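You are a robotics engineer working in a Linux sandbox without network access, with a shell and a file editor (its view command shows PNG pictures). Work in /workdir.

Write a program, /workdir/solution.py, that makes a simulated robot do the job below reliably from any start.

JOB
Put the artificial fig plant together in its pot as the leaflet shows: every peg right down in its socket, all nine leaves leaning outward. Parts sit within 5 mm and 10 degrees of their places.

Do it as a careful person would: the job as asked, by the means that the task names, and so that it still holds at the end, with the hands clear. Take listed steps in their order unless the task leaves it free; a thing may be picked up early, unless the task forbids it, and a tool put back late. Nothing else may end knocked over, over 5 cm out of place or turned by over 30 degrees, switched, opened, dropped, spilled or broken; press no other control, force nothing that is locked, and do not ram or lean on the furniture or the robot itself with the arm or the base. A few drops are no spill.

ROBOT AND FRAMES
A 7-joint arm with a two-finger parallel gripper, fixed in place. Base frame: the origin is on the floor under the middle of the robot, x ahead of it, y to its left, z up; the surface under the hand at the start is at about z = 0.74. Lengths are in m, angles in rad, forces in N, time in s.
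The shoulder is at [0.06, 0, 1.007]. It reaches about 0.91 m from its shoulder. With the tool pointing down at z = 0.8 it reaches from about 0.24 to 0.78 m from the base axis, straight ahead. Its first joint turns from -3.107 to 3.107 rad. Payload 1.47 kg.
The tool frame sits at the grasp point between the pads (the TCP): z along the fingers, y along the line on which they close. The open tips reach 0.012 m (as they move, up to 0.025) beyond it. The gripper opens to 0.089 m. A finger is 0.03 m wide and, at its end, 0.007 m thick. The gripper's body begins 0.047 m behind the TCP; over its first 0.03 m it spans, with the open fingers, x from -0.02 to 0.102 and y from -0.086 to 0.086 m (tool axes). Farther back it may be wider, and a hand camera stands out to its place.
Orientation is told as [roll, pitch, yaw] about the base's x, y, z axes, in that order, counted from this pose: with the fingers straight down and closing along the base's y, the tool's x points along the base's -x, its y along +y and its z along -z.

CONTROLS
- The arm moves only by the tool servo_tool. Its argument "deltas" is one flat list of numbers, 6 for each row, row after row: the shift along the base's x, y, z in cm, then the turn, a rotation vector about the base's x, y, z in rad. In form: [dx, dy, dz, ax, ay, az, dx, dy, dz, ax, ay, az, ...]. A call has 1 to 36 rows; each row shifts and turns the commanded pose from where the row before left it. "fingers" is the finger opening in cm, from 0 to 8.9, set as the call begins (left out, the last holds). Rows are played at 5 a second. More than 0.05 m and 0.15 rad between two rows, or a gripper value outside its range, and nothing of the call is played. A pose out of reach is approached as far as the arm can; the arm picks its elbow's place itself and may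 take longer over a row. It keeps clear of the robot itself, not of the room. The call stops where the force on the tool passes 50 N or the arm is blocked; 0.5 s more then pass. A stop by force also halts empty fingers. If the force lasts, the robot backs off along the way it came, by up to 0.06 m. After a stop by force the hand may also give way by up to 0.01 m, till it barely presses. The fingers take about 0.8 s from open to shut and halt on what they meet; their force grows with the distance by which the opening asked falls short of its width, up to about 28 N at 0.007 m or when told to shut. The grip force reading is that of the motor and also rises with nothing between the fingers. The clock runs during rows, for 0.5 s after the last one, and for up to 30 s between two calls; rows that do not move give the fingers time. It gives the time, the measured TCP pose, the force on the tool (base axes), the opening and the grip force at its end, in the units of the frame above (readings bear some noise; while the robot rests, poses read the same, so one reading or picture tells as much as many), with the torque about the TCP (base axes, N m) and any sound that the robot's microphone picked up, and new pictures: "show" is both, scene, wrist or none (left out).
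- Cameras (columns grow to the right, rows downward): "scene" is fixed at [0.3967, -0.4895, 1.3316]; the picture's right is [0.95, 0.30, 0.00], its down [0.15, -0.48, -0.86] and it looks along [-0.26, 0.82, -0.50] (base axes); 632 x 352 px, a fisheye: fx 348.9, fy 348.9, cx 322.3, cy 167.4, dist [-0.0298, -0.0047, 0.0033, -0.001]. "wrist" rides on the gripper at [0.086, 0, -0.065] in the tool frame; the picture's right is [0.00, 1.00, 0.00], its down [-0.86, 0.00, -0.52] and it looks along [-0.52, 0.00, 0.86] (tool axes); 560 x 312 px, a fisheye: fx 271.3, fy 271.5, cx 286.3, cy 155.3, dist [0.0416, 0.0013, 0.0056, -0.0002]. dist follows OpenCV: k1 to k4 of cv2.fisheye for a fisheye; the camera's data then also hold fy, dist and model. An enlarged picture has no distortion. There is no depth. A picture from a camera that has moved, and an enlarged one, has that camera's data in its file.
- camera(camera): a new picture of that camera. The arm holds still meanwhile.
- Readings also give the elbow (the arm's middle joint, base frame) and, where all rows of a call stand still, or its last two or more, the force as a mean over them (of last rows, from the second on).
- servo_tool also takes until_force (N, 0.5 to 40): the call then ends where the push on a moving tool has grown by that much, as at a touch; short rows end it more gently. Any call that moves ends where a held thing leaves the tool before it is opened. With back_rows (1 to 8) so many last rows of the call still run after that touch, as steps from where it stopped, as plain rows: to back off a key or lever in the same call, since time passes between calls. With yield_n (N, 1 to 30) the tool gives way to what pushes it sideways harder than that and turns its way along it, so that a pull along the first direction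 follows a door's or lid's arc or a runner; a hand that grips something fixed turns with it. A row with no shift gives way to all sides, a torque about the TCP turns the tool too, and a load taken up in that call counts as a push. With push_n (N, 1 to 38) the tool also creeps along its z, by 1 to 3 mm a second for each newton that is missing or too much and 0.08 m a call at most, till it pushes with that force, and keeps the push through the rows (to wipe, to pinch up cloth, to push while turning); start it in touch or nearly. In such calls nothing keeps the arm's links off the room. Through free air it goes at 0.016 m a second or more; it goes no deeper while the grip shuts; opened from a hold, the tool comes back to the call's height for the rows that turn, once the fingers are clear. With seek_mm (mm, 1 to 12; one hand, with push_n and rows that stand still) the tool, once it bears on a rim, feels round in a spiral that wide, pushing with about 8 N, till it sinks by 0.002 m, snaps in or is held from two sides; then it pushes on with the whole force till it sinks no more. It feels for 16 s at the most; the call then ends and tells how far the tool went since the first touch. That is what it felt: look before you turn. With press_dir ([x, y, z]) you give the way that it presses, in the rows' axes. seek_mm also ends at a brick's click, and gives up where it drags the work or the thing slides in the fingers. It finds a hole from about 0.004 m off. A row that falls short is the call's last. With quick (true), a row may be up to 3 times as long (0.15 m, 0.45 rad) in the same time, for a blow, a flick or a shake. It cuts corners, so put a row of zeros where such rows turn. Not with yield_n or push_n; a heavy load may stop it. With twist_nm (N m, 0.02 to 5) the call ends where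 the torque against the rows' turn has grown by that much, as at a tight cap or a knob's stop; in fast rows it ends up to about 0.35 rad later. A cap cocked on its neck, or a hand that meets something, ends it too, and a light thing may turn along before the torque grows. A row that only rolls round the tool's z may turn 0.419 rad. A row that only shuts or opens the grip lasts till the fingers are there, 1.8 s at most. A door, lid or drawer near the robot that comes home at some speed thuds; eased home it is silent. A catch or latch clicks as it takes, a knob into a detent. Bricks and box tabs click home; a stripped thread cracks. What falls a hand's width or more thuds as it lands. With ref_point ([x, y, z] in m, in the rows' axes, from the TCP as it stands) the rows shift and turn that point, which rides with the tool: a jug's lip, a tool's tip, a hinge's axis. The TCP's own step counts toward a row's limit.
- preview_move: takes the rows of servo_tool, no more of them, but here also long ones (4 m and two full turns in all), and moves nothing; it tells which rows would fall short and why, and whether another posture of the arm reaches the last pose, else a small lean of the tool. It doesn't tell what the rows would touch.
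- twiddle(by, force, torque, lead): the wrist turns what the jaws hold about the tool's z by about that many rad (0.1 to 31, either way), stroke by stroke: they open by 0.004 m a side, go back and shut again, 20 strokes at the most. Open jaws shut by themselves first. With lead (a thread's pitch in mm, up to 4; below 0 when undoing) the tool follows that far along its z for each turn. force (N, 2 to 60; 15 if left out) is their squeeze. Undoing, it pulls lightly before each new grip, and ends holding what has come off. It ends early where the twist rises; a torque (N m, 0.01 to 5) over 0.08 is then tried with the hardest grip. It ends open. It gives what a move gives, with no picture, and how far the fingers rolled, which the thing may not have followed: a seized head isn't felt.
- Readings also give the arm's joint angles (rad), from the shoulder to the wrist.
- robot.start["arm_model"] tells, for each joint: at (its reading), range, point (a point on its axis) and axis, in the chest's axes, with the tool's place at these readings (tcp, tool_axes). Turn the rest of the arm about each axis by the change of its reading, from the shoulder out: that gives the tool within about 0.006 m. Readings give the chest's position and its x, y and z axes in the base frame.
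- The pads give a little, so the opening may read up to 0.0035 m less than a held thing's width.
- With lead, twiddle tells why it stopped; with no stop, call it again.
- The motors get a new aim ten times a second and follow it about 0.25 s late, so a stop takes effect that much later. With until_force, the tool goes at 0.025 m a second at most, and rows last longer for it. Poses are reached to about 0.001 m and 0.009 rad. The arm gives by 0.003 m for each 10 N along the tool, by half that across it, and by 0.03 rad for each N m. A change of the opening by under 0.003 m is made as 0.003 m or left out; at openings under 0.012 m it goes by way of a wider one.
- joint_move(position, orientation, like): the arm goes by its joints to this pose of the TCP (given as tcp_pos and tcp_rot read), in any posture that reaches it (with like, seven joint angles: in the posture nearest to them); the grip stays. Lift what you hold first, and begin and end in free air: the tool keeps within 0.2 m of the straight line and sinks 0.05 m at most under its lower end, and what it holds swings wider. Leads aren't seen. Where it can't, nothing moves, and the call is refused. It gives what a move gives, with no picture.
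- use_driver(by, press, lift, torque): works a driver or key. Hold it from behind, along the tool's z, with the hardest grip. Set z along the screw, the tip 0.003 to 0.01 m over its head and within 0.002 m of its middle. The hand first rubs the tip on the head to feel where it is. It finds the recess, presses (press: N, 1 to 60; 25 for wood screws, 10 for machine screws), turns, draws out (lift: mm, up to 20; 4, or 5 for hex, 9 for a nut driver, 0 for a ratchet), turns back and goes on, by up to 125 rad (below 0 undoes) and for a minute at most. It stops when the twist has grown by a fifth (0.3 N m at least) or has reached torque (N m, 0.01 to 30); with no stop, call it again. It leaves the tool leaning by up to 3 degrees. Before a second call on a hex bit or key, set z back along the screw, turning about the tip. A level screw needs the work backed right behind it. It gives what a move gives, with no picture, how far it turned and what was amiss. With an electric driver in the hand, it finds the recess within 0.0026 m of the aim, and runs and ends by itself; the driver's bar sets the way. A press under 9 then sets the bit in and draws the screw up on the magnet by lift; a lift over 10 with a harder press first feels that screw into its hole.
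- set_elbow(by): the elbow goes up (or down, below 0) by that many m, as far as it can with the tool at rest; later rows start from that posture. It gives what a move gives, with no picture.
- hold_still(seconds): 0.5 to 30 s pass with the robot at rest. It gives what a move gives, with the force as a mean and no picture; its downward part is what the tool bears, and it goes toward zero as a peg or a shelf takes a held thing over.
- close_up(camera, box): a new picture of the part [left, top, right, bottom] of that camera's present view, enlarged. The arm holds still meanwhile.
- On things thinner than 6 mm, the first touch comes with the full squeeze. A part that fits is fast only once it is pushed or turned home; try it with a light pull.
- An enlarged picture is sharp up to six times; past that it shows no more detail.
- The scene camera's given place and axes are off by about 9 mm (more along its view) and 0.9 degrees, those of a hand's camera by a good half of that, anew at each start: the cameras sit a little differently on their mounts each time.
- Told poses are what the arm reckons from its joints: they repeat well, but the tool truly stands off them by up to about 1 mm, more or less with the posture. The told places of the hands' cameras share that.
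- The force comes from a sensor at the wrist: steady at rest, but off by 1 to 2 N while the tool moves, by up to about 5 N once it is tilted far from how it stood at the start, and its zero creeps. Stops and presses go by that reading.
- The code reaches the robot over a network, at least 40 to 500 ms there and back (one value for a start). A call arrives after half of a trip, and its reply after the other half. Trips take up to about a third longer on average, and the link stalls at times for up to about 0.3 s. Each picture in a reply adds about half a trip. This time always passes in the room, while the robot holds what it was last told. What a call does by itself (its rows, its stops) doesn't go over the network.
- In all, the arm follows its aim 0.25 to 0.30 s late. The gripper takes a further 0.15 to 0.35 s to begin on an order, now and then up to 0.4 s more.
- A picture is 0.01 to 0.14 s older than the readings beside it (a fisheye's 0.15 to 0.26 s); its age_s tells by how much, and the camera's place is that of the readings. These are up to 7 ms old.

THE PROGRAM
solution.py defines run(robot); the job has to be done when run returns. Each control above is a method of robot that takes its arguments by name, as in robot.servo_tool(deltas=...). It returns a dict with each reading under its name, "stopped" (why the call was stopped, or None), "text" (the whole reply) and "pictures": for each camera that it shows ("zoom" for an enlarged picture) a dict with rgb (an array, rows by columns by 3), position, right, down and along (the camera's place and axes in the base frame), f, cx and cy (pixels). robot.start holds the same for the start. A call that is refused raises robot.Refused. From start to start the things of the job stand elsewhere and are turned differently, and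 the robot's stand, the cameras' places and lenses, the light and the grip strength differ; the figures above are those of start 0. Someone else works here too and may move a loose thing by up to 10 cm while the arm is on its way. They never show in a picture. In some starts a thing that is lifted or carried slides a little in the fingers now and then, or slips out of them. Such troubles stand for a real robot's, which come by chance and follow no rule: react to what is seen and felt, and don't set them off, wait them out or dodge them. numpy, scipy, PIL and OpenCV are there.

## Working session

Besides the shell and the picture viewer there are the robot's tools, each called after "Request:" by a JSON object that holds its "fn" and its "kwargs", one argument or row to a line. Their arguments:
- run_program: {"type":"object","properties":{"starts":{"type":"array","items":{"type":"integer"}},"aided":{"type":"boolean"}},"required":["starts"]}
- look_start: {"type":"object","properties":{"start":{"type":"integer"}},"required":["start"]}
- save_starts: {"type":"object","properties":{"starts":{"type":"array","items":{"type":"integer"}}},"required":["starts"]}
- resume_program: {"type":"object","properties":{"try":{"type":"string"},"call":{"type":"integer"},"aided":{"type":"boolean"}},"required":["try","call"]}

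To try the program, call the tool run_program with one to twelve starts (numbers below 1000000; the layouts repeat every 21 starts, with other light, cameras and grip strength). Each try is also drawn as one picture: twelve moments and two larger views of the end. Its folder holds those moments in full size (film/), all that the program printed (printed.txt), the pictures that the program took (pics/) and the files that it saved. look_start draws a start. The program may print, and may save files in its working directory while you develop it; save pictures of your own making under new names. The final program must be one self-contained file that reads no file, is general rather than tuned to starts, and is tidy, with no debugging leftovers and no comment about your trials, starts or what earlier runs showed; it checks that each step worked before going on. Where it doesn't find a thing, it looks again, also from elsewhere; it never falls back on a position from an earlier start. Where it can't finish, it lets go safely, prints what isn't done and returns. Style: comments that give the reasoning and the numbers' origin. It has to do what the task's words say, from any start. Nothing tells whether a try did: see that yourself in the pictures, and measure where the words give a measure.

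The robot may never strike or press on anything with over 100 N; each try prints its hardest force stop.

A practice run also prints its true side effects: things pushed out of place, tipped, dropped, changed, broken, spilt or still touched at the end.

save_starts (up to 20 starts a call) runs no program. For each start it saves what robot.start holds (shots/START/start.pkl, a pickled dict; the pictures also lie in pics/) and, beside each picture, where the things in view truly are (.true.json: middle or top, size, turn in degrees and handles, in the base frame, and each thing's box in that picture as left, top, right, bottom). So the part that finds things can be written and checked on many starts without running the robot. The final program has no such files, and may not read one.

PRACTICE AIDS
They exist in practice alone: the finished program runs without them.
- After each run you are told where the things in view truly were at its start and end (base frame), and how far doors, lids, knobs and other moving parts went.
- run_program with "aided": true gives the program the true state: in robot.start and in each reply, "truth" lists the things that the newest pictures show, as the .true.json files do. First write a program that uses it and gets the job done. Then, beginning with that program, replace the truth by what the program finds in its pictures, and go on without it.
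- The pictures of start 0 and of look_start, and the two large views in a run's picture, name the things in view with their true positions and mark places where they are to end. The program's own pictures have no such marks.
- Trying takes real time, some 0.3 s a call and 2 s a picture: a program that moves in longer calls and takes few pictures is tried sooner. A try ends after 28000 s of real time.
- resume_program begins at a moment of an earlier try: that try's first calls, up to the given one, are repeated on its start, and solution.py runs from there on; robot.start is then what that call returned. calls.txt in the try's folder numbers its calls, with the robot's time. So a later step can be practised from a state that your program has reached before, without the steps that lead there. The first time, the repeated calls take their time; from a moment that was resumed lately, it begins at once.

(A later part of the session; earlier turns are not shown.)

Request:
{"fn": "run_program", "kwargs": {
  "starts": [53,55,56,57,58,59,60,61,44,49,50],
  "aided": true
}}

```text
start 53: the program ran to its end; ended at 1244 s after 812 calls; force stops 0; side effects: none; picture: runs/023_start53/film.png
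truly, at the start (base frame, m): white plant pot middle [0.544, -0.113, 0.784], turned -164.0 degrees; gravel bed middle [0.248, -0.287, 0.748], turned 102.0 degrees; long trunk piece middle [0.393, 0.051, 0.782], turned 75.0 degrees; large plastic leaf middle [0.621, 0.093, 0.744], turned -122.0 degrees; large plastic leaf middle [0.531, 0.255, 0.797], turned 0.0 degrees; large plastic leaf middle [0.711, 0.291, 0.744], turned -6.0 degrees; medium trunk piece middle [0.4, 0.154, 0.782], turned 19.0 degrees; medium plastic leaf middle [0.612, -0.24, 0.744], turned 17.0 degrees; medium plastic leaf middle [0.518, -0.35, 0.8], turned 1.0 degrees; medium plastic leaf middle [0.476, -0.465, 0.754], turned -177.0 degrees; short trunk piece middle [0.513, 0.068, 0.774], turned 3.0 degrees; small plastic leaf middle [0.385, -0.159, 0.744], turned -40.0 degrees; small plastic leaf middle [0.366, -0.273, 0.759], turned 150.0 degrees; small plastic leaf middle [0.383, -0.385, 0.797], turned 1.0 degrees; plastic bud middle [0.357, -0.45, 0.784], turned -89.0 degrees; stem holder middle [0.425, 0.255, 0.753], turned -90.0 degrees
truly, at the end (base frame, m): white plant pot middle [0.544, -0.113, 0.784], turned -164.0 degrees; gravel bed middle [0.544, -0.113, 0.82], turned 135.0 degrees; long trunk piece middle [0.55, -0.119, 0.851], turned -44.0 degrees; large plastic leaf middle [0.565, -0.025, 0.909], turned 76.0 degrees; large plastic leaf middle [0.457, -0.138, 0.909], turned -164.0 degrees; large plastic leaf middle [0.609, -0.175, 0.909], turned -44.0 degrees; medium trunk piece middle [0.543, -0.12, 0.91], turned 76.0 degrees; medium plastic leaf middle [0.528, -0.18, 0.967], turned -104.0 degrees; medium plastic leaf middle [0.611, -0.094, 0.967], turned 16.0 degrees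; medium plastic leaf middle [0.493, -0.065, 0.967], turned 136.0 degrees; short trunk piece middle [0.549, -0.117, 0.961], turned -44.0 degrees; small plastic leaf middle [0.581, -0.147, 1.011], turned -44.0 degrees; small plastic leaf middle [0.557, -0.063, 1.011], turned 76.0 degrees; small plastic leaf middle [0.495, -0.126, 1.011], turned -164.0 degrees; plastic bud middle [0.544, -0.112, 1.013], turned 65.0 degrees; stem holder middle [0.428, -0.352, 0.753], turned -89.0 degrees
1244 The plant is complete.
lacking 0 cpu 88

start 55: the program ran to its end; ended at 1525 s after 828 calls; force stops 0; side effects: none; picture: runs/023_start55/film.png
truly, at the start (base frame, m): white plant pot middle [0.462, 0.333, 0.784], turned -52.0 degrees; gravel bed middle [0.565, 0.417, 0.748], turned -49.0 degrees; long trunk piece middle [0.529, 0.2, 0.782], turned -165.0 degrees; large plastic leaf middle [0.363, 0.529, 0.797], turned 45.0 degrees; large plastic leaf middle [0.324, 0.659, 0.744], turned 137.0 degrees; large plastic leaf middle [0.254, 0.781, 0.744], turned 58.0 degrees; medium trunk piece middle [0.371, 0.248, 0.777], turned -157.0 degrees; medium plastic leaf middle [0.611, 0.294, 0.744], turned 118.0 degrees; medium plastic leaf middle [0.731, 0.107, 0.8], turned 48.0 degrees; medium plastic leaf middle [0.813, -0.001, 0.755], turned 177.0 degrees; short trunk piece middle [0.064, 0.627, 0.774], turned 53.0 degrees; small plastic leaf middle [0.545, 0.057, 0.759], turned 17.0 degrees; small plastic leaf middle [0.615, 0.027, 0.797], turned 48.0 degrees; small plastic leaf middle [0.744, -0.059, 0.747], turned -55.0 degrees; plastic bud middle [0.692, -0.079, 0.784], turned -42.0 degrees; stem holder middle [0.226, 0.516, 0.753], turned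 -45.0 degrees
truly, at the end (base frame, m): white plant pot middle [0.475, 0.247, 0.784], turned -41.0 degrees; gravel bed middle [0.476, 0.247, 0.82], turned -26.0 degrees; long trunk piece middle [0.467, 0.244, 0.851], turned -161.0 degrees; large plastic leaf middle [0.491, 0.335, 0.909], turned 79.0 degrees; large plastic leaf middle [0.389, 0.218, 0.909], turned -161.0 degrees; large plastic leaf middle [0.543, 0.187, 0.909], turned -41.0 degrees; medium trunk piece middle [0.473, 0.239, 0.91], turned 76.0 degrees; medium plastic leaf middle [0.426, 0.295, 0.967], turned 136.0 degrees; medium plastic leaf middle [0.541, 0.267, 0.967], turned 16.0 degrees; medium plastic leaf middle [0.459, 0.179, 0.967], turned -104.0 degrees; short trunk piece middle [0.477, 0.253, 0.961], turned 75.0 degrees; small plastic leaf middle [0.512, 0.212, 1.011], turned -45.0 degrees; small plastic leaf middle [0.488, 0.296, 1.011], turned 75.0 degrees; small plastic leaf middle [0.294, 0.619, 0.755], turned 146.0 degrees; plastic bud middle [0.693, -0.079, 0.784], turned -42.0 degrees
335 Setback: the pot is not where it was.
1224 Setback: the small leaf slipped out of the fingers.
1346 Setback: the plant is not where it was.
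1427 Setback: the pot is not to be seen.
1522 Setback: no way to take a small leaf.
1522 Setback: no way to take a small leaf.
1522 Setback: no way to take a small leaf.
1522 Setback: no way to take a small leaf.
1522 Setback: no way to take a small leaf.
1522 Setback: no way to take a small leaf.
1522 Setback: no way to take a small leaf.
1522 Setback: no way to take a small leaf.
1522 Setback: no way to take a small leaf.
1522 Setback: no way to take a small leaf.
1522 Setback: no way to take a small leaf.
1522 Setback: no way to take a small leaf.
1525 Not done. Still to be put in: small leaf, bud
lacking 2 cpu 117

start 56: the program ran to its end; ended at 701 s after 495 calls; force stops 0; side effects: none; picture: runs/023_start56/film.png
truly, at the start (base frame, m): white plant pot middle [0.494, 0.076, 0.784], turned 160.0 degrees; gravel bed middle [0.356, 0.084, 0.748], turned -91.0 degrees; long trunk piece middle [0.636, 0.205, 0.782], turned -35.0 degrees; large plastic leaf middle [0.606, 0.347, 0.797], turned -12.0 degrees; large plastic leaf middle [0.624, 0.433, 0.797], turned -12.0 degrees; large plastic leaf middle [0.642, 0.519, 0.797], turned -12.0 degrees; medium trunk piece middle [0.349, 0.411, 0.777], turned -166.0 degrees; medium plastic leaf middle [0.602, -0.056, 0.744], turned 179.0 degrees; medium plastic leaf middle [0.655, -0.156, 0.744], turned 10.0 degrees; medium plastic leaf middle [0.61, -0.328, 0.744], turned 153.0 degrees; short trunk piece middle [0.44, 0.228, 0.774], turned -131.0 degrees; small plastic leaf middle [0.408, -0.071, 0.797], turned -20.0 degrees; small plastic leaf middle [0.386, -0.131, 0.797], turned -20.0 degrees; small plastic leaf middle [0.364, -0.191, 0.797], turned -20.0 degrees; plastic bud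 middle [0.317, -0.242, 0.784], turned -110.0 degrees; stem holder middle [0.418, -0.177, 0.753], turned -110.0 degrees
truly, at the end (base frame, m): white plant pot middle [0.579, 0.045, 0.784], turned 159.0 degrees; gravel bed middle [0.579, 0.045, 0.82], turned -119.0 degrees; long trunk piece middle [0.571, 0.048, 0.851], turned 158.0 degrees; large plastic leaf middle [0.65, 0.101, 0.909], turned 38.0 degrees; large plastic leaf middle [0.496, 0.079, 0.909], turned 158.0 degrees; large plastic leaf middle [0.591, -0.044, 0.909], turned -82.0 degrees; medium trunk piece middle [0.573, 0.04, 0.91], turned 38.0 degrees; medium plastic leaf middle [0.396, -0.405, 0.744], turned 30.0 degrees; medium plastic leaf middle [0.655, -0.156, 0.744], turned 10.0 degrees; medium plastic leaf middle [0.61, -0.328, 0.744], turned 153.0 degrees; short trunk piece middle [0.44, 0.228, 0.774], turned -131.0 degrees; small plastic leaf middle [0.408, -0.071, 0.797], turned -20.0 degrees; small plastic leaf middle [0.386, -0.131, 0.797], turned -20.0 degrees; small plastic leaf middle [0.364, -0.191, 0.797], turned -20.0 degrees; plastic bud middle [0.317, -0.242, 0.784], turned -110.0 degrees; leaflet middle [0.834, -0.036, 0.873], turned -93.0 degrees
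692 Setback: no free way for the hand.
692 Setback: no free way for the hand.
692 Setback: no free way for the hand.
692 Setback: no free way for the hand.
692 Setback: no free way for the hand.
692 Setback: no free way for the hand.
692 Setback: no free way for the hand.
692 Setback: no free way for the hand.
692 Setback: no free way for the hand.
692 Setback: no free way for the hand.
692 Setback: no free way for the hand.
692 Setback: no free way for the hand.
701 Not done. Still to be put in: medium leaf, medium leaf, medium leaf, short trunk, small leaf, small leaf, small leaf, bud
lacking 8 cpu 55

start 57: the program ran to its end; ended at 1342 s after 734 calls; force stops 0; side effects: none; picture: runs/023_start57/film.png
truly, at the start (base frame, m): white plant pot middle [0.556, 0.36, 0.784], turned 117.0 degrees; gravel bed middle [0.427, 0.223, 0.748], turned -55.0 degrees; long trunk piece middle [0.267, 0.415, 0.787], turned 52.0 degrees; large plastic leaf middle [0.511, 0.556, 0.744], turned 123.0 degrees; large plastic leaf middle [0.288, 0.554, 0.797], turned 40.0 degrees; large plastic leaf middle [0.289, 0.711, 0.744], turned 50.0 degrees; medium trunk piece middle [0.344, 0.321, 0.778], turned 15.0 degrees; medium plastic leaf middle [0.662, 0.262, 0.8], turned 53.0 degrees; medium plastic leaf middle [0.726, 0.213, 0.8], turned 53.0 degrees; medium plastic leaf middle [0.79, 0.165, 0.8], turned 53.0 degrees; short trunk piece middle [0.136, 0.563, 0.778], turned -59.0 degrees; small plastic leaf middle [0.517, 0.042, 0.744], turned -52.0 degrees; small plastic leaf middle [0.614, -0.079, 0.744], turned -76.0 degrees; small plastic leaf middle [0.656, 0.053, 0.759], turned -126.0 degrees; plastic bud middle [0.704, 0.025, 0.784],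 turned -37.0 degrees; stem holder middle [0.671, 0.142, 0.753], turned -37.0 degrees
truly, at the end (base frame, m): white plant pot middle [0.556, 0.36, 0.784], turned 117.0 degrees; gravel bed middle [0.556, 0.36, 0.82], turned -108.0 degrees; long trunk piece middle [0.551, 0.353, 0.851], turned -123.0 degrees; large plastic leaf middle [0.646, 0.355, 0.909], turned -3.0 degrees; large plastic leaf middle [0.516, 0.441, 0.909], turned 117.0 degrees; large plastic leaf middle [0.507, 0.285, 0.909], turned -123.0 degrees; medium trunk piece middle [0.56, 0.367, 0.91], turned -123.0 degrees; medium plastic leaf middle [0.487, 0.365, 0.967], turned 177.0 degrees; medium plastic leaf middle [0.594, 0.419, 0.967], turned 57.0 degrees; medium plastic leaf middle [0.587, 0.298, 0.967], turned -63.0 degrees; short trunk piece middle [0.553, 0.355, 0.961], turned -123.0 degrees; small plastic leaf middle [0.607, 0.358, 1.011], turned -3.0 degrees; small plastic leaf middle [0.534, 0.406, 1.011], turned 117.0 degrees; small plastic leaf middle [0.529, 0.318, 1.011], turned -123.0 degrees; plastic bud middle [0.557, 0.361, 1.013], turned 50.0 degrees; stem holder middle [0.671, 0.142, 0.753], turned -37.0 degrees
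1342 The plant is complete.
lacking 0 cpu 94

start 58: the program ran to its end; ended at 956 s after 619 calls; force stops 0; side effects: none; picture: runs/023_start58/film.png
truly, at the start (base frame, m): white plant pot middle [0.571, 0.126, 0.784], turned -124.0 degrees; gravel bed middle [0.436, 0.048, 0.748], turned -89.0 degrees; long trunk piece middle [0.386, 0.215, 0.782], turned -160.0 degrees; large plastic leaf middle [0.635, 0.313, 0.797], turned 0.0 degrees; large plastic leaf middle [0.635, 0.401, 0.797], turned 0.0 degrees; large plastic leaf middle [0.608, 0.515, 0.744], turned -45.0 degrees; medium trunk piece middle [0.344, 0.475, 0.778], turned -116.0 degrees; medium plastic leaf middle [0.562, -0.093, 0.744], turned 162.0 degrees; medium plastic leaf middle [0.636, -0.269, 0.744], turned -11.0 degrees; medium plastic leaf middle [0.6, -0.359, 0.8], turned 10.0 degrees; short trunk piece middle [0.344, 0.337, 0.774], turned 115.0 degrees; small plastic leaf middle [0.465, -0.048, 0.744], turned 45.0 degrees; small plastic leaf middle [0.497, -0.283, 0.749], turned -86.0 degrees; small plastic leaf middle [0.367, -0.332, 0.754], turned -84.0 degrees; plastic bud middle [0.442, -0.403, 0.784], turned -80.0 degrees; stem holder middle [0.498, -0.296, 0.753], turned -80.0 degrees
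truly, at the end (base frame, m): white plant pot middle [0.573, 0.129, 0.784], turned -124.0 degrees; gravel bed middle [0.573, 0.129, 0.82], turned -147.0 degrees; long trunk piece middle [0.581, 0.129, 0.851], turned -5.0 degrees; large plastic leaf middle [0.534, 0.211, 0.909], turned 115.0 degrees; large plastic leaf middle [0.521, 0.056, 0.909], turned -125.0 degrees; large plastic leaf middle [0.662, 0.121, 0.909], turned -5.0 degrees; medium trunk piece middle [0.566, 0.131, 0.911], turned -5.0 degrees; medium plastic leaf middle [0.691, -0.185, 0.757], turned 3.0 degrees; medium plastic leaf middle [0.636, -0.269, 0.744], turned -11.0 degrees; medium plastic leaf middle [0.614, 0.19, 0.964], turned 55.0 degrees; short trunk piece middle [0.344, 0.337, 0.774], turned 115.0 degrees; small plastic leaf middle [0.37, -0.499, 0.744], turned 0.0 degrees; small plastic leaf middle [0.497, -0.283, 0.749], turned -86.0 degrees; small plastic leaf middle [0.367, -0.332, 0.754], turned -84.0 degrees; plastic bud middle [0.442, -0.403, 0.784], turned -80.0 degrees
661 Setback: no free way for the hand.
786 Setback: the hand met something.
825 Setback: no way to take the medium leaf as it lies.
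947 Setback: no free way for the hand.
947 Setback: no free way for the hand.
947 Setback: no free way for the hand.
947 Setback: no free way for the hand.
947 Setback: no free way for the hand.
947 Setback: no free way for the hand.
947 Setback: no free way for the hand.
947 Setback: no free way for the hand.
947 Setback: no free way for the hand.
947 Setback: no free way for the hand.
947 Setback: no free way for the hand.
947 Setback: no free way for the hand.
955 Not done. Still to be put in: medium leaf, medium leaf, short trunk, small leaf, small leaf, small leaf, bud
lacking 7 cpu 84

start 59: the program ran to its end; ended at 1237 s after 735 calls; force stops 0; side effects: none; picture: runs/023_start59/film.png
truly, at the start (base frame, m): white plant pot middle [0.539, -0.149, 0.784], turned -68.0 degrees; gravel bed middle [0.366, -0.152, 0.748], turned -175.0 degrees; long trunk piece middle [0.36, 0.031, 0.782], turned -51.0 degrees; large plastic leaf middle [0.638, 0.039, 0.797], turned -2.0 degrees; large plastic leaf middle [0.675, 0.147, 0.747], turned -17.0 degrees; large plastic leaf middle [0.723, 0.35, 0.744], turned 70.0 degrees; medium trunk piece middle [0.513, 0.139, 0.782], turned -19.0 degrees; medium plastic leaf middle [0.556, -0.375, 0.753], turned -157.0 degrees; medium plastic leaf middle [0.56, -0.483, 0.754], turned 147.0 degrees; medium plastic leaf middle [0.561, -0.664, 0.744], turned -170.0 degrees; short trunk piece middle [0.334, 0.211, 0.774], turned -12.0 degrees; small plastic leaf middle [0.452, -0.307, 0.797], turned 2.0 degrees; small plastic leaf middle [0.328, -0.361, 0.744], turned 152.0 degrees; small plastic leaf middle [0.455, -0.435, 0.797], turned 2.0 degrees; plastic bud middle [0.43, -0.5, 0.784],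 turned -88.0 degrees; stem holder middle [0.535, 0.13, 0.753], turned -92.0 degrees
truly, at the end (base frame, m): white plant pot middle [0.539, -0.149, 0.784], turned -68.0 degrees; gravel bed middle [0.539, -0.149, 0.82], turned -170.0 degrees; long trunk piece middle [0.542, -0.157, 0.851], turned -68.0 degrees; large plastic leaf middle [0.594, -0.078, 0.909], turned 52.0 degrees; large plastic leaf middle [0.45, -0.136, 0.909], turned 172.0 degrees; large plastic leaf middle [0.572, -0.233, 0.909], turned -68.0 degrees; medium trunk piece middle [0.536, -0.142, 0.91], turned -67.0 degrees; medium plastic leaf middle [0.512, -0.085, 0.967], turned 113.0 degrees; medium plastic leaf middle [0.496, -0.203, 0.967], turned -127.0 degrees; medium plastic leaf middle [0.607, -0.157, 0.967], turned -7.0 degrees; short trunk piece middle [0.542, -0.143, 0.961], turned 55.0 degrees; small plastic leaf middle [0.488, -0.145, 1.011], turned 175.0 degrees; small plastic leaf middle [0.56, -0.195, 1.011], turned -65.0 degrees; small plastic leaf middle [0.568, -0.107, 1.011], turned 55.0 degrees; plastic bud middle [0.539, -0.149, 1.013], turned -98.0 degrees; stem holder middle [0.535, 0.13, 0.753], turned -92.0 degrees
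1237 The plant is complete.
lacking 0 cpu 83

start 60: the program ran to its end; ended at 1334 s after 779 calls; force stops 0; side effects: none; picture: runs/023_start60/film.png
truly, at the start (base frame, m): white plant pot middle [0.537, -0.059, 0.784], turned 93.0 degrees; gravel bed middle [0.347, -0.124, 0.748], turned -76.0 degrees; long trunk piece middle [0.365, 0.136, 0.782], turned 91.0 degrees; large plastic leaf middle [0.695, 0.103, 0.744], turned 114.0 degrees; large plastic leaf middle [0.581, 0.255, 0.797], turned 0.0 degrees; large plastic leaf middle [0.666, 0.418, 0.744], turned -80.0 degrees; medium trunk piece middle [0.398, 0.438, 0.777], turned -26.0 degrees; medium plastic leaf middle [0.548, -0.189, 0.744], turned -2.0 degrees; medium plastic leaf middle [0.529, -0.299, 0.747], turned -176.0 degrees; medium plastic leaf middle [0.482, -0.457, 0.8], turned 3.0 degrees; short trunk piece middle [0.325, 0.23, 0.774], turned 132.0 degrees; small plastic leaf middle [0.351, -0.247, 0.747], turned 113.0 degrees; small plastic leaf middle [0.341, -0.351, 0.797], turned 3.0 degrees; small plastic leaf middle [0.344, -0.415, 0.797], turned 3.0 degrees; stem holder middle [0.475, 0.255, 0.753], turned -90.0 degrees
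truly, at the end (base frame, m): white plant pot middle [0.537, -0.059, 0.784], turned 93.0 degrees; gravel bed middle [0.537, -0.059, 0.82], turned -57.0 degrees; long trunk piece middle [0.544, -0.063, 0.851], turned -26.0 degrees; large plastic leaf middle [0.461, -0.108, 0.909], turned -146.0 degrees; large plastic leaf middle [0.53, 0.031, 0.909], turned 94.0 degrees; large plastic leaf middle [0.617, -0.099, 0.909], turned -26.0 degrees; medium trunk piece middle [0.537, -0.067, 0.91], turned 94.0 degrees; medium plastic leaf middle [0.594, -0.021, 0.967], turned 34.0 degrees; medium plastic leaf middle [0.475, -0.028, 0.967], turned 154.0 degrees; medium plastic leaf middle [0.541, -0.128, 0.967], turned -86.0 degrees; short trunk piece middle [0.542, -0.062, 0.961], turned -28.0 degrees; small plastic leaf middle [0.535, -0.008, 1.011], turned 92.0 degrees; small plastic leaf middle [0.581, -0.083, 1.011], turned -28.0 degrees; small plastic leaf middle [0.493, -0.086, 1.011], turned -148.0 degrees; plastic bud middle [0.537, -0.059, 1.013], turned 160.0 degrees
528 Setback: the long trunk has moved.
1334 The plant is complete.
lacking 0 cpu 78

start 61: the program ran to its end; ended at 1244 s after 807 calls; force stops 0; side effects: none; picture: runs/023_start61/film.png
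truly, at the start (base frame, m): white plant pot middle [0.593, -0.11, 0.784], turned 170.0 degrees; gravel bed middle [0.407, -0.05, 0.748], turned -74.0 degrees; long trunk piece middle [0.452, 0.139, 0.787], turned -62.0 degrees; large plastic leaf middle [0.598, 0.132, 0.744], turned 36.0 degrees; large plastic leaf middle [0.598, 0.242, 0.797], turned -2.0 degrees; large plastic leaf middle [0.59, 0.364, 0.757], turned -140.0 degrees; medium trunk piece middle [0.44, 0.245, 0.782], turned 10.0 degrees; medium plastic leaf middle [0.632, -0.226, 0.744], turned 2.0 degrees; medium plastic leaf middle [0.599, -0.362, 0.744], turned 176.0 degrees; medium plastic leaf middle [0.646, -0.551, 0.744], turned -77.0 degrees; short trunk piece middle [0.421, 0.386, 0.774], turned -162.0 degrees; small plastic leaf middle [0.365, -0.25, 0.744], turned -133.0 degrees; small plastic leaf middle [0.398, -0.418, 0.797], turned 10.0 degrees; small plastic leaf middle [0.409, -0.481, 0.797], turned 10.0 degrees; plastic bud middle [0.394, -0.548, 0.784], turned -80.0 degrees; stem holder middle [0.449, -0.441, 0.753], turned -80.0 degrees
truly, at the end (base frame, m): white plant pot middle [0.593, -0.11, 0.784], turned 170.0 degrees; gravel bed middle [0.593, -0.11, 0.82], turned -99.0 degrees; long trunk piece middle [0.596, -0.118, 0.851], turned -69.0 degrees; large plastic leaf middle [0.624, -0.195, 0.909], turned -69.0 degrees; large plastic leaf middle [0.651, -0.041, 0.909], turned 51.0 degrees; large plastic leaf middle [0.504, -0.095, 0.909], turned 171.0 degrees; medium trunk piece middle [0.59, -0.103, 0.91], turned -69.0 degrees; medium plastic leaf middle [0.568, -0.045, 0.967], turned 111.0 degrees; medium plastic leaf middle [0.549, -0.163, 0.967], turned -129.0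 degrees; medium plastic leaf middle [0.661, -0.121, 0.967], turned -9.0 degrees; short trunk piece middle [0.586, -0.109, 0.961], turned 171.0 degrees; small plastic leaf middle [0.542, -0.102, 1.011], turned 171.0 degrees; small plastic leaf middle [0.61, -0.158, 1.011], turned -69.0 degrees; small plastic leaf middle [0.625, -0.071, 1.011], turned 51.0 degrees; plastic bud middle [0.592, -0.11, 1.013], turned 112.0 degrees; leaflet middle [0.812, -0.222, 0.873], turned -101.0 degrees
1244 The plant is complete.
lacking 0 cpu 93

start 44: the program ran to its end; ended at 1357 s after 831 calls; force stops 0; side effects: none; picture: runs/023_start44/film.png
truly, at the start (base frame, m): white plant pot middle [0.557, -0.1, 0.784], turned -37.0 degrees; gravel bed middle [0.37, -0.151, 0.748], turned -68.0 degrees; long trunk piece middle [0.326, 0.362, 0.782], turned 170.0 degrees; large plastic leaf middle [0.686, 0.078, 0.744], turned -155.0 degrees; large plastic leaf middle [0.638, 0.269, 0.797], turned -18.0 degrees; large plastic leaf middle [0.706, 0.366, 0.747], turned -18.0 degrees; medium trunk piece middle [0.462, 0.099, 0.777], turned 128.0 degrees; medium plastic leaf middle [0.604, -0.294, 0.757], turned -113.0 degrees; medium plastic leaf middle [0.601, -0.4, 0.8], turned -2.0 degrees; medium plastic leaf middle [0.638, -0.521, 0.747], turned -12.0 degrees; short trunk piece middle [0.533, 0.419, 0.778], turned 157.0 degrees; small plastic leaf middle [0.509, -0.259, 0.747], turned 26.0 degrees; small plastic leaf middle [0.33, -0.331, 0.744], turned 95.0 degrees; small plastic leaf middle [0.455, -0.396, 0.758], turned -169.0 degrees; plastic bud middle [0.435, -0.491, 0.784], turned -92.0 degrees; leaflet middle [0.798, -0.247, 0.873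], turned -89.0 degrees
truly, at the end (base frame, m): white plant pot middle [0.519, -0.152, 0.784], turned -35.0 degrees; gravel bed middle [0.52, -0.152, 0.82], turned -42.0 degrees; long trunk piece middle [0.526, -0.157, 0.851], turned -35.0 degrees; large plastic leaf middle [0.437, -0.19, 0.909], turned -155.0 degrees; large plastic leaf middle [0.527, -0.062, 0.909], turned 85.0 degrees; large plastic leaf middle [0.593, -0.204, 0.909], turned -35.0 degrees; medium trunk piece middle [0.526, -0.149, 0.91], turned -155.0 degrees; medium plastic leaf middle [0.513, -0.221, 0.967], turned -95.0 degrees; medium plastic leaf middle [0.463, -0.112, 0.967], turned 145.0 degrees; medium plastic leaf middle [0.582, -0.122, 0.967], turned 25.0 degrees; short trunk piece middle [0.52, -0.146, 0.962], turned 85.0 degrees; small plastic leaf middle [0.349, 0.341, 0.744], turned -90.0 degrees; small plastic leaf middle [0.33, -0.519, 0.744], turned 90.0 degrees; small plastic leaf middle [0.562, -0.184, 1.009], turned -35.0 degrees; plastic bud middle [0.435, -0.49, 0.784], turned -92.0 degrees; stem holder middle [0.511, -0.397, 0.753], turned -92.0 degrees
433 Setback: the plant is not where it was.
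502 Setback: the pot had moved.
1287 Setback: no free way for the hand.
1287 Setback: no free way for the hand.
1287 Setback: no free way for the hand.
1287 Setback: no free way for the hand.
1287 Setback: no free way for the hand.
1322 Setback: no free way for the hand.
1322 Setback: no free way for the hand.
1322 Setback: no free way for the hand.
1322 Setback: no free way for the hand.
1322 Setback: no free way for the hand.
1356 Setback: no free way for the hand.
1356 Setback: no free way for the hand.
1356 Not done. Still to be put in: small leaf, small leaf, bud
lacking 3 cpu 211

start 49: the program ran to its end; ended at 1015 s after 674 calls; force stops 0; side effects: none; picture: runs/023_start49/film.png
truly, at the start (base frame, m): white plant pot middle [0.505, 0.089, 0.784], turned -78.0 degrees; gravel bed middle [0.672, 0.077, 0.748], turned -102.0 degrees; long trunk piece middle [0.359, 0.187, 0.782], turned -132.0 degrees; large plastic leaf middle [0.619, 0.257, 0.749], turned -23.0 degrees; large plastic leaf middle [0.692, 0.357, 0.797], turned -14.0 degrees; large plastic leaf middle [0.679, 0.501, 0.744], turned 147.0 degrees; medium trunk piece middle [0.571, 0.409, 0.782], turned -106.0 degrees; medium plastic leaf middle [0.574, -0.129, 0.744], turned 132.0 degrees; medium plastic leaf middle [0.598, -0.281, 0.747], turned 26.0 degrees; medium plastic leaf middle [0.571, -0.422, 0.744], turned -137.0 degrees; short trunk piece middle [0.327, 0.312, 0.774], turned -112.0 degrees; small plastic leaf middle [0.467, -0.092, 0.754], turned 77.0 degrees; small plastic leaf middle [0.422, -0.236, 0.797], turned 2.0 degrees; small plastic leaf middle [0.324, -0.3, 0.744], turned -98.0 degrees; plastic bud middle [0.4, -0.365, 0.784],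 turned -88.0 degrees; stem holder middle [0.47, -0.267, 0.753], turned -88.0 degrees
truly, at the end (base frame, m): white plant pot middle [0.505, 0.089, 0.784], turned -78.0 degrees; gravel bed middle [0.505, 0.088, 0.82], turned -94.0 degrees; long trunk piece middle [0.507, 0.08, 0.851], turned -78.0 degrees; large plastic leaf middle [0.572, 0.149, 0.909], turned 42.0 degrees; large plastic leaf middle [0.419, 0.117, 0.909], turned 162.0 degrees; large plastic leaf middle [0.523, 0.001, 0.909], turned -78.0 degrees; medium trunk piece middle [0.503, 0.096, 0.91], turned -78.0 degrees; medium plastic leaf middle [0.571, 0.067, 0.967], turned -18.0 degrees; medium plastic leaf middle [0.49, 0.157, 0.967], turned 102.0 degrees; medium plastic leaf middle [0.454, 0.042, 0.967], turned -138.0 degrees; short trunk piece middle [0.499, 0.091, 0.962], turned 162.0 degrees; small plastic leaf middle [0.467, -0.092, 0.754], turned 77.0 degrees; small plastic leaf middle [0.542, 0.125, 1.01], turned 42.0 degrees; small plastic leaf middle [0.457, 0.107, 1.01], turned 162.0 degrees; plastic bud middle [0.4, -0.365, 0.784], turned -88.0 degrees
1012 Setback: no way to take a small leaf.
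1012 Setback: no way to take a small leaf.
1012 Setback: no way to take a small leaf.
1012 Setback: no way to take a small leaf.
1012 Setback: no way to take a small leaf.
1012 Setback: no way to take a small leaf.
1012 Setback: no way to take a small leaf.
1012 Setback: no way to take a small leaf.
1012 Setback: no way to take a small leaf.
1012 Setback: no way to take a small leaf.
1012 Setback: no way to take a small leaf.
1012 Setback: no way to take a small leaf.
1015 Not done. Still to be put in: small leaf, bud
lacking 2 cpu 71

start 50: the program ran to its end; ended at 1593 s after 978 calls; force stops 0; side effects: none; picture: runs/023_start50/film.png
truly, at the start (base frame, m): white plant pot middle [0.521, 0.091, 0.784], turned 23.0 degrees; gravel bed middle [0.324, 0.067, 0.748], turned -57.0 degrees; long trunk piece middle [0.299, 0.19, 0.782], turned 16.0 degrees; large plastic leaf middle [0.595, 0.233, 0.744], turned 177.0 degrees; large plastic leaf middle [0.531, 0.355, 0.797], turned 0.0 degrees; large plastic leaf middle [0.7, 0.425, 0.744], turned -9.0 degrees; medium trunk piece middle [0.398, 0.561, 0.778], turned 41.0 degrees; medium plastic leaf middle [0.556, -0.176, 0.8], turned 7.0 degrees; medium plastic leaf middle [0.565, -0.255, 0.8], turned 7.0 degrees; medium plastic leaf middle [0.574, -0.335, 0.8], turned 7.0 degrees; short trunk piece middle [0.277, 0.504, 0.774], turned -65.0 degrees; small plastic leaf middle [0.242, -0.114, 0.737], turned -130.0 degrees; small plastic leaf middle [0.391, -0.2, 0.759], turned 11.0 degrees; small plastic leaf middle [0.271, -0.31, 0.744], turned 100.0 degrees; plastic bud middle [0.414, -0.369, 0.784], turned -83.0 degrees; stem holder middle [0.425, 0.355, 0.753], turned -90.0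 degrees
truly, at the end (base frame, m): white plant pot middle [0.521, 0.091, 0.784], turned 23.0 degrees; gravel bed middle [0.521, 0.091, 0.82], turned -105.0 degrees; long trunk piece middle [0.528, 0.094, 0.851], turned 22.0 degrees; large plastic leaf middle [0.449, 0.146, 0.909], turned 142.0 degrees; large plastic leaf middle [0.508, 0.002, 0.909], turned -98.0 degrees; large plastic leaf middle [0.604, 0.125, 0.909], turned 22.0 degrees; medium trunk piece middle [0.513, 0.089, 0.91], turned 22.0 degrees; medium plastic leaf middle [0.531, 0.16, 0.967], turned 82.0 degrees; medium plastic leaf middle [0.457, 0.065, 0.967], turned -158.0 degrees; medium plastic leaf middle [0.575, 0.049, 0.967], turned -38.0 degrees; short trunk piece middle [0.519, 0.085, 0.961], turned -100.0 degrees; small plastic leaf middle [0.568, 0.109, 1.011], turned 20.0 degrees; small plastic leaf middle [0.482, 0.124, 1.011], turned 140.0 degrees; small plastic leaf middle [0.511, 0.042, 1.011], turned -100.0 degrees; plastic bud middle [0.521, 0.092, 1.013], turned -132.0 degrees; stem holder middle [0.425, 0.355, 0.753], turned -90.0 degrees
1070 Setback: the small leaf slipped out of the fingers.
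1177 Setback: not where it was: small leaf.
1364 Setback: the small leaf cannot go in as it is held.
1593 The plant is complete.
lacking 0 cpu 143
```

```bash
cd /workdir; cat src/c_arm.py src/d_room.py
```

```text
# ---------------------------------------------------------------- the arm

class Setback(Exception):
    """A step did not go as planned; the caller looks again and tries anew."""


class Joints:
    """The arm's kinematics, from robot.start['arm_model']."""
    SPARE = 0.08  # rad kept from each joint's end

    def __init__(self, start):
        model = start['arm_model']
        chest = pose(np.array(start['chest axes']).T, start['chest position'])
        self.zero = np.array(model['at'])
        self.low, self.high = np.array(model['range']).T + [[self.SPARE], [-self.SPARE]]
        self.points = apply(chest, np.array(model['point']))
        self.axes = unit(np.array(model['axis']) @ chest[:3, :3].T)
        self.tool = pose(told_pose(start)[:3, :3], apply(chest, np.array(model['tcp'])))
        self.barred = []  # tool poses that proved out of reach, mostly as the arm keeps clear of its own stand

    def forward(self, q):
        """The tool's pose, and a point on each joint's axis with its direction."""
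        R, t, points, axes = np.eye(3), np.zeros(3), [], []
        for point, axis, angle in zip(self.points, self.axes, q - self.zero):
            points.append(R @ point + t)
            axes.append(R @ axis)
            R = R @ rot(axis * angle)
            t = points[-1] - R @ point
        return pose(R, t) @ self.tool, np.array(points), np.array(axes)

    def solve(self, T, q=None):
        """Joint angles for a tool pose, near q or else with the elbow up; None where there are none."""
        if norm(T[:3, 3] - 0.25 * T[:3, 2] - self.points[1]) > 0.74:  # the wrist is beyond the stretched arm
            return None
        if q is None:
            if any(np.less(apart(T, barred), (0.05, 12 * DEG)).all() for barred in self.barred):
                return None
            q = np.array([bearing(T[:3, 3] - 0.25 * T[:3, 2] - self.points[1]), 0.2, 0, 1.7, 0, 1.3, 0])
            R = self.forward(q)[0][:3, :3]
            axis = np.cross(R[:, 2], T[:3, 2])
            R = rot(unit(axis) * np.arctan2(norm(axis), R[:, 2] @ T[:3, 2])) @ R
            q[6] = np.arctan2(T[:3, 0] @ R[:, 1], T[:3, 0] @ R[:, 0])
            found = self.solve(T, q)
            if found is None and abs(q[6]) > 2.4:  # near the last joint's end: try its other end
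                found = self.solve(T, np.r_[q[:6], -q[6]])
            return found
        q = np.clip(q, self.low, self.high)
        for count in range(40):
            now, points, axes = self.forward(q)
            miss = np.r_[T[:3, 3] - now[:3, 3], 0.3 * cv2.Rodrigues(T[:3, :3] @ now[:3, :3].T)[0][:, 0]]
            if norm(miss) < 0.5 * MM and count > 5:
                return q
            J = np.r_[np.cross(axes, now[:3, 3] - points).T, 0.3 * axes.T]
            wish = np.array([0, 0, -0.4 * q[2] * (count < 5), 0, 0, 0, 0])
            for _ in range(2):  # a joint at its end is left out and the others make up for it
                step = wish + J.T @ np.linalg.solve(J @ J.T + 1e-4 * np.eye(6), miss - J @ wish)
                stuck = (q >= self.high) & (step > 0) | (q <= self.low) & (step < 0)
                if not stuck.any():
                    break
                J[:, stuck] = 0
            q = np.clip(q + step * min(1, 0.5 / (np.abs(step).max() + 1e-9)), self.low, self.high)
        return None

    def links(self, q):
        """Centres of balls, 0.06 m in radius, that cover the arm from the elbow to the wrist."""
        tool, points, axes = self.forward(q)
        bend = points[4] - axes[4] * ((points[4] - points[3]) @ axes[4])
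        chain = [points[3], bend, points[4], apply(tool, UP * -0.25)]
        return np.concatenate([np.linspace(a, b, n) for a, b, n in zip(chain, chain[1:], (2, 7, 3))])


def told_pose(reply):
    return pose(Rotation.from_euler('xyz', reply['tcp_rot']).as_matrix() @ DOWN, reply['tcp_pos'])


def between(A, B, f):
    return pose(rot(rotvec(B[:3, :3] @ A[:3, :3].T) * f) @ A[:3, :3], A[:3, 3] + (B[:3, 3] - A[:3, 3]) * f)


def rows(poses):
    """The servo's rows that lead from each pose to the next."""
    return np.ravel([np.r_[(B[:3, 3] - A[:3, 3]) * 100, rotvec(B[:3, :3] @ A[:3, :3].T)]
                     for A, B in zip(poses, poses[1:])]).tolist()


class Hand:
    """Moves the tool and takes pictures. T is the tool's pose: the joint readings are coarse (0.7 mm), so it
    comes from the camera's place in the last picture and the shifts commanded since."""

    def __init__(self, robot):
        self.robot = robot
        self.joints = Joints(robot.start)
        self.error = np.eye(4)
        self.lens = View(robot.start['pictures']['wrist'], robot.start['width'], self.error)
        self.reply, self.T = robot.start, self.lens.tool

    @property
    def opening(self):
        return self.reply['width']

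    @property
    def q(self):
        return np.array(self.reply['joint angles'])

    @property
    def force(self):
        return np.array(self.reply['wrist_force'])

    def note(self, reply, aim):
        """Takes in a reply, and tells whether the tool got to its aim."""
        self.reply = reply
        distance, angle = apart(told_pose(reply), aim)
        arrived = not reply['stopped'] and distance < 4 * MM and angle < 0.03
        self.T = aim if arrived else told_pose(reply)
        return arrived

    def follow(self, path, step=0.045, swing=0.14, rest=0, opening=None, **how):
        """Goes through the poses of a path in straight rows, then stands for `rest` rows."""
        poses = [self.T]
        for B in path:
            A = poses[-1]
            distance, angle = apart(A, B)
            n = int(np.ceil(max(distance / step, angle / swing, 1e-3)))
            poses += [between(A, B, (k + 1) / n) for k in range(n)]
        poses += poses[-1:] * rest
        if opening is not None:
            how['fingers'] = float(opening * 100)
        for first in range(0, len(poses) - 1, 36):
            part = poses[first:first + 37]
            if not self.note(self.robot.servo_tool(deltas=rows(part), **how), part[-1]):
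                return False
        return True

    def can_follow(self, path):
        """Asks the robot, which knows its own body, whether a path stays in reach."""
        path = path[::-1][::len(path) // 37 + 1][::-1]
        try:
            return 'fall short' not in self.robot.preview_move(deltas=rows([self.T] + path))['text']
        except self.robot.Refused:  # too long to preview
            return True

    def grip(self, opening, rest=1):
        self.follow([], rest=rest, opening=opening)
        return self.opening

    def repose(self, T, q):
        """Goes to a pose by the joints, to get into the posture q."""
        angles = Rotation.from_matrix(T[:3, :3] @ DOWN).as_euler('xyz')
        try:
            return self.note(self.robot.joint_move(position=T[:3, 3].tolist(), orientation=angles.tolist(),
                                                   like=q.tolist()), T)
        except self.robot.Refused:
            return False

    def look(self, at=None, margin=0.0):
        """A wrist picture; enlarged round the points `at` (base frame) and `margin` metres more, if given."""
        if at is None:
            reply = self.robot.camera(camera='wrist')
        else:
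            X = apply(inv(self.T @ MOUNT @ self.error), np.atleast_2d(at))
            u = np.clip(self.lens.pixels(X), 0, self.lens.size)
            # Past six times (94 px of the fisheye picture) an enlargement shows no more detail.
            side = np.clip(np.ptp(u, axis=0).max() + 2 * margin / norm(X).min() * self.lens.f[0], 94, self.lens.size[1])
            corner = np.clip((u.min(0) + u.max(0) - side) / 2, 0, self.lens.size - side)
            reply = self.robot.close_up(camera='wrist', box=np.r_[corner, corner + side].astype(int).tolist())
        view = View(next(iter(reply['pictures'].values())), self.opening, self.error)
        self.T = view.tool
        return view

    def calibrate(self, views, sights=(), reach=14 * MM, renew=()):
        """Finds how the camera truly sits, from the fingers' outlines in the views and from upright things seen
        from several sides. sights: (thing, its views). The views in `renew` take on the result."""
        links = [(view, FINGER, lambda x, F=F: inv(MOUNT @ self.error @ twist(x[:6])) @ F, np.zeros((0, 3, 3)))
                 for view in views for F in view.fingers()]
        for k, (thing, its_views) in enumerate(sights, 1):
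            links += [(view, thing.shape, lambda x, told=view.told, T=thing.T, k=k:
                       inv(told @ self.error @ twist(x[:6])) @ T @ twist(x[6 * k:6 * k + 6]), view.screen([]))
                      for view in its_views]
        # The mount is off by about 6 mm and half a degree; the fingers alone leave 2 mm of that.
        sigma = [2 if sights else 6] * 3 + [0.5] * 3 + [3, 3, 3, 0.1, 0.1, 1] * len(sights)
        x, traces = align(links, np.multiply(sigma, ([MM] * 3 + [DEG] * 3) * (len(sights) + 1)), reach,
                          starts=16 if sights else 300, count=400)
        self.error = self.error @ twist(x[:6])
        for k, (thing, _) in enumerate(sights, 1):
            thing.T = thing.T @ twist(x[6 * k:6 * k + 6])
        for view in renew:
            view.T, view.cover = view.told @ self.error, None
        return agreement(traces)


def viewpoint(target, distance, heading, slant, above=0.0):
    """The tool's pose that puts the camera at a distance from a target, facing along `heading` and `slant` from
    straight down, with the target `above` rad from the picture's middle towards the fingers."""
    R = (turn(z=heading) @ turn(y=above + 31.13 * DEG - slant))[:3, :3] @ DOWN
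    ray = np.array([np.cos(heading) * np.sin(slant), np.sin(heading) * np.sin(slant), -np.cos(slant)])
    return pose(R, target - ray * distance - R @ MOUNT[:3, 3])


# ---------------------------------------------------------------- keeping clear

class Room:
    """Points on the things that the hand must keep off: 7 mm apart, and 1 mm apart close round `focus`."""

    def __init__(self, things, table, focus=None):
        self.table = table
        self.far = np.concatenate([t.cloud(7 * MM) for t in things] + [np.zeros((1, 3))])
        self.tree = cKDTree(self.far)
        self.near = self.far[:0]
        if focus is not None:
            close = [t.cloud(MM) for t in things if norm(t.cloud(7 * MM) - focus).min() < 0.04]
            self.near = np.concatenate([self.near] + [X[norm(X - focus) < 0.04] for X in close])
            distance = norm(self.far - focus)
            self.far = self.far[(distance > 0.038) & (distance < 0.45)]

    def gap(self, T, opening, most):
        """The hand's clearance, up to `most`. Between the sparse points a corner may reach 3 mm deeper."""
        most = hand_gap(apply(inv(T), self.far), opening, most + 3 * MM) - 3 * MM
        return hand_gap(apply(inv(T), self.near), opening, most)

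    def distance(self, X):
        """How far some points stay from the things, up to 0.1 m."""
        return min(self.tree.query(X, distance_upper_bound=0.1)[0].min(), 0.1)

    def admits(self, links, slack=0.0):
        return self.distance(links) > 0.075 - slack and links[:, 2].min() > self.table + 0.08 - slack


class Router:
    """Finds ways through free air for the hand, with its opening and its load (points in the tool's axes).
    Both stay over the height `floor`, except on their way up or down."""

    def __init__(self, joints, room, opening, load=None, floor=0.0):
        self.joints, self.room, self.opening, self.load, self.floor = joints, room, opening, load, floor

    def clear(self, T, q, margin):
        floor = max(self.room.table, self.floor * (margin > 0)) + margin
        if self.load is not None:
            X = apply(T, self.load)
            if X[:, 2].min() < floor or self.room.distance(X) < margin + 4 * MM:
                return False
        return (hand_bottom(T, self.opening) >= floor and self.room.gap(T, self.opening, margin + MM) >= margin
                and self.room.admits(self.joints.links(q), max(-margin, 0)))

    def straight(self, A, q, B, margin):
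        """The joint angles at the end of a straight move, or None if it is not free."""
        if self.joints.solve(B, q) is None:
            return None
        distance, angle = apart(A, B)
        for f in np.linspace(0, 1, int(max(distance / 0.02, angle / 0.1)) + 2)[1:]:
            T = between(A, B, f)
            q = self.joints.solve(T, q)
            if q is None or not self.clear(T, q, margin):
                return None
        return q

    def rise(self, T, q, height, margin=-MM):
        """A way up to a height: straight if possible, else slanting, at first towards the robot, as the arm
        reaches less far up there."""
        up = height - T[2, 3]
        if up <= 0:
            return T, q
        back = bearing(T[:3, 3]) + np.pi
        for aside, way in [(0, 0), (0.06, 0), (0.12, 0), (0.2, 0)] + [(0.12, a) for a in (1, -1, 2, -2, 3)]:
            B = shift(aside * np.cos(back + way), aside * np.sin(back + way), up) @ T
            end = self.straight(T, q, B, margin)
            if end is not None:
                return B, end
        return None

    def across(self, qa, qb, margin):
        """Tool poses while the joints turn evenly, which keeps them all within their ranges."""
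        steps = int(np.abs(qb - qa).max() / 0.04) + 2
        path = []
        for q in np.linspace(qa, qb, steps)[1:]:
            path.append(self.joints.forward(q)[0])
            if not self.clear(path[-1], q, margin):
                return None
        return path

    def route(self, A, qa, B):
        """A path from A to B: straight if they are close, else up, across and down, as low as is safe."""
        qb = self.joints.solve(B)
        if qb is None:
            return None
        distance, angle = apart(A, B)
        if distance < 0.2 and np.abs(qb - qa)[6] < 1.2 and self.straight(A, qa, B, 8 * MM) is not None:
            return [B]
        heights = self.room.table + np.array([0, 0.15, 0.22, 0.29, 0.35, 0.41, 0.47])
        for slack in (1, 5, 25):  # after a mishap the hand may seem to be caught, and has to get out all the same
            ups = [self.rise(A, qa, height, -slack * MM) for height in heights]
            if any(ups[4:]):
                break
        for height, up in zip(heights, ups):
            down = up and self.rise(B, qb, height)
            path = down and self.across(up[1], down[1], 25 * MM)
            if path:
                return [up[0]] * 2 + pruned([up[0]] + path[:-1] + [down[0]]) + [down[0], B]  # it pauses at the corners
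        return None


def pruned(path):
    """As few of a dense path's poses as leave each step within one row of the servo; the first is left out."""
    kept = [path[0]]
    for T, following in zip(path[1:], path[2:]):
        distance, angle = apart(kept[-1], following)
        if distance > 0.045 or angle > 0.14:
            kept.append(T)
    return kept[1:] + [path[-1]]
```

```bash
cd /workdir; for s in 56 58 44; do echo == $s; grep -c PREVIEW runs/023_start$s/log.txt; grep -E "PREVIEW|>>|TAKE|PARK|INSERT" runs/023_start$s/log.txt | tail -n 32 | head -n 16 | cut -c1-330; done; grep -c PREVIEW runs/023*/log.txt
```

```text
== 56
0
 597.4 #430 >> The large leaf is in.
 597.4 #430 TAKE large leaf [0.587 0.53  0.766] tilt 4 True
 622.3 #448 INSERT
 646.8 #464 >> The large leaf is in.
 646.8 #464 TAKE medium trunk [0.341 0.409 0.759] tilt 0 True
 664.8 #478 INSERT
 692.1 #494 >> The medium trunk is in.
 692.1 #494 TAKE medium leaf [ 0.605 -0.164  0.751] tilt 53 True
 692.1 #494 >> Setback: no free way for the hand.
 692.1 #494 TAKE medium leaf [ 0.605 -0.164  0.751] tilt 53 True
 692.1 #494 >> Setback: no free way for the hand.
 692.1 #494 TAKE medium leaf [ 0.605 -0.164  0.751] tilt 53 True
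 692.1 #494 >> Setback: no free way for the hand.
 692.1 #494 TAKE medium leaf [ 0.605 -0.164  0.751] tilt 53 True
 692.1 #494 >> Setback: no free way for the hand.
 692.1 #494 TAKE medium leaf [ 0.605 -0.164  0.751] tilt 53 True
== 58
1
 814.0 #547 TAKE medium leaf [ 0.612 -0.109  0.751] tilt 51 True
 825.0 #551 >> Setback: no way to take the medium leaf as it lies.
 825.0 #551 TAKE medium leaf [ 0.612 -0.105  0.752] tilt 53 False
 851.5 #566 PARK
 888.2 #588 TAKE medium leaf [ 0.562 -0.366  0.765] tilt 3 True
 924.8 #606 INSERT
 946.6 #618 >> The medium leaf is in.
 946.6 #618 TAKE medium leaf [ 0.592 -0.244  0.751] tilt 54 True
 946.6 #618 >> Setback: no free way for the hand.
 946.6 #618 TAKE medium leaf [ 0.592 -0.244  0.751] tilt 54 True
 946.6 #618 >> Setback: no free way for the hand.
 946.6 #618 TAKE medium leaf [ 0.592 -0.244  0.751] tilt 54 True
 946.6 #618 >> Setback: no free way for the hand.
 946.6 #618 TAKE medium leaf [ 0.592 -0.244  0.751] tilt 54 True
 946.6 #618 >> Setback: no free way for the hand.
 946.6 #618 TAKE medium leaf [ 0.592 -0.244  0.751] tilt 54 True
== 44
0
1184.5 #763 >> The medium leaf is in.
1184.5 #763 TAKE short trunk [0.539 0.417 0.764] tilt 1 True
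1211.9 #780 INSERT
1235.0 #792 >> The short trunk is in.
1235.0 #792 TAKE small leaf [ 0.495 -0.39   0.755] tilt 51 True
1253.1 #806 INSERT
1275.3 #818 >> The small leaf is in.
1275.3 #818 TAKE small leaf [ 0.331 -0.56   0.749] tilt 61 True
1286.9 #823 >> Setback: no free way for the hand.
1286.9 #823 TAKE small leaf [0.35  0.381 0.75 ] tilt 61 True
1286.9 #823 >> Setback: no free way for the hand.
1286.9 #823 TAKE small leaf [0.35  0.381 0.75 ] tilt 61 True
1286.9 #823 >> Setback: no free way for the hand.
1286.9 #823 TAKE small leaf [0.35  0.381 0.75 ] tilt 61 True
1286.9 #823 >> Setback: no free way for the hand.
1286.9 #823 TAKE small leaf [0.35  0.381 0.75 ] tilt 61 True
runs/023_start44/log.txt:0
runs/023_start49/log.txt:0
runs/023_start50/log.txt:0
runs/023_start53/log.txt:0
runs/023_start55/log.txt:0
runs/023_start56/log.txt:0
runs/023_start57/log.txt:0
runs/023_start58/log.txt:1
runs/023_start59/log.txt:0
runs/023_start60/log.txt:0
runs/023_start61/log.txt:1
```

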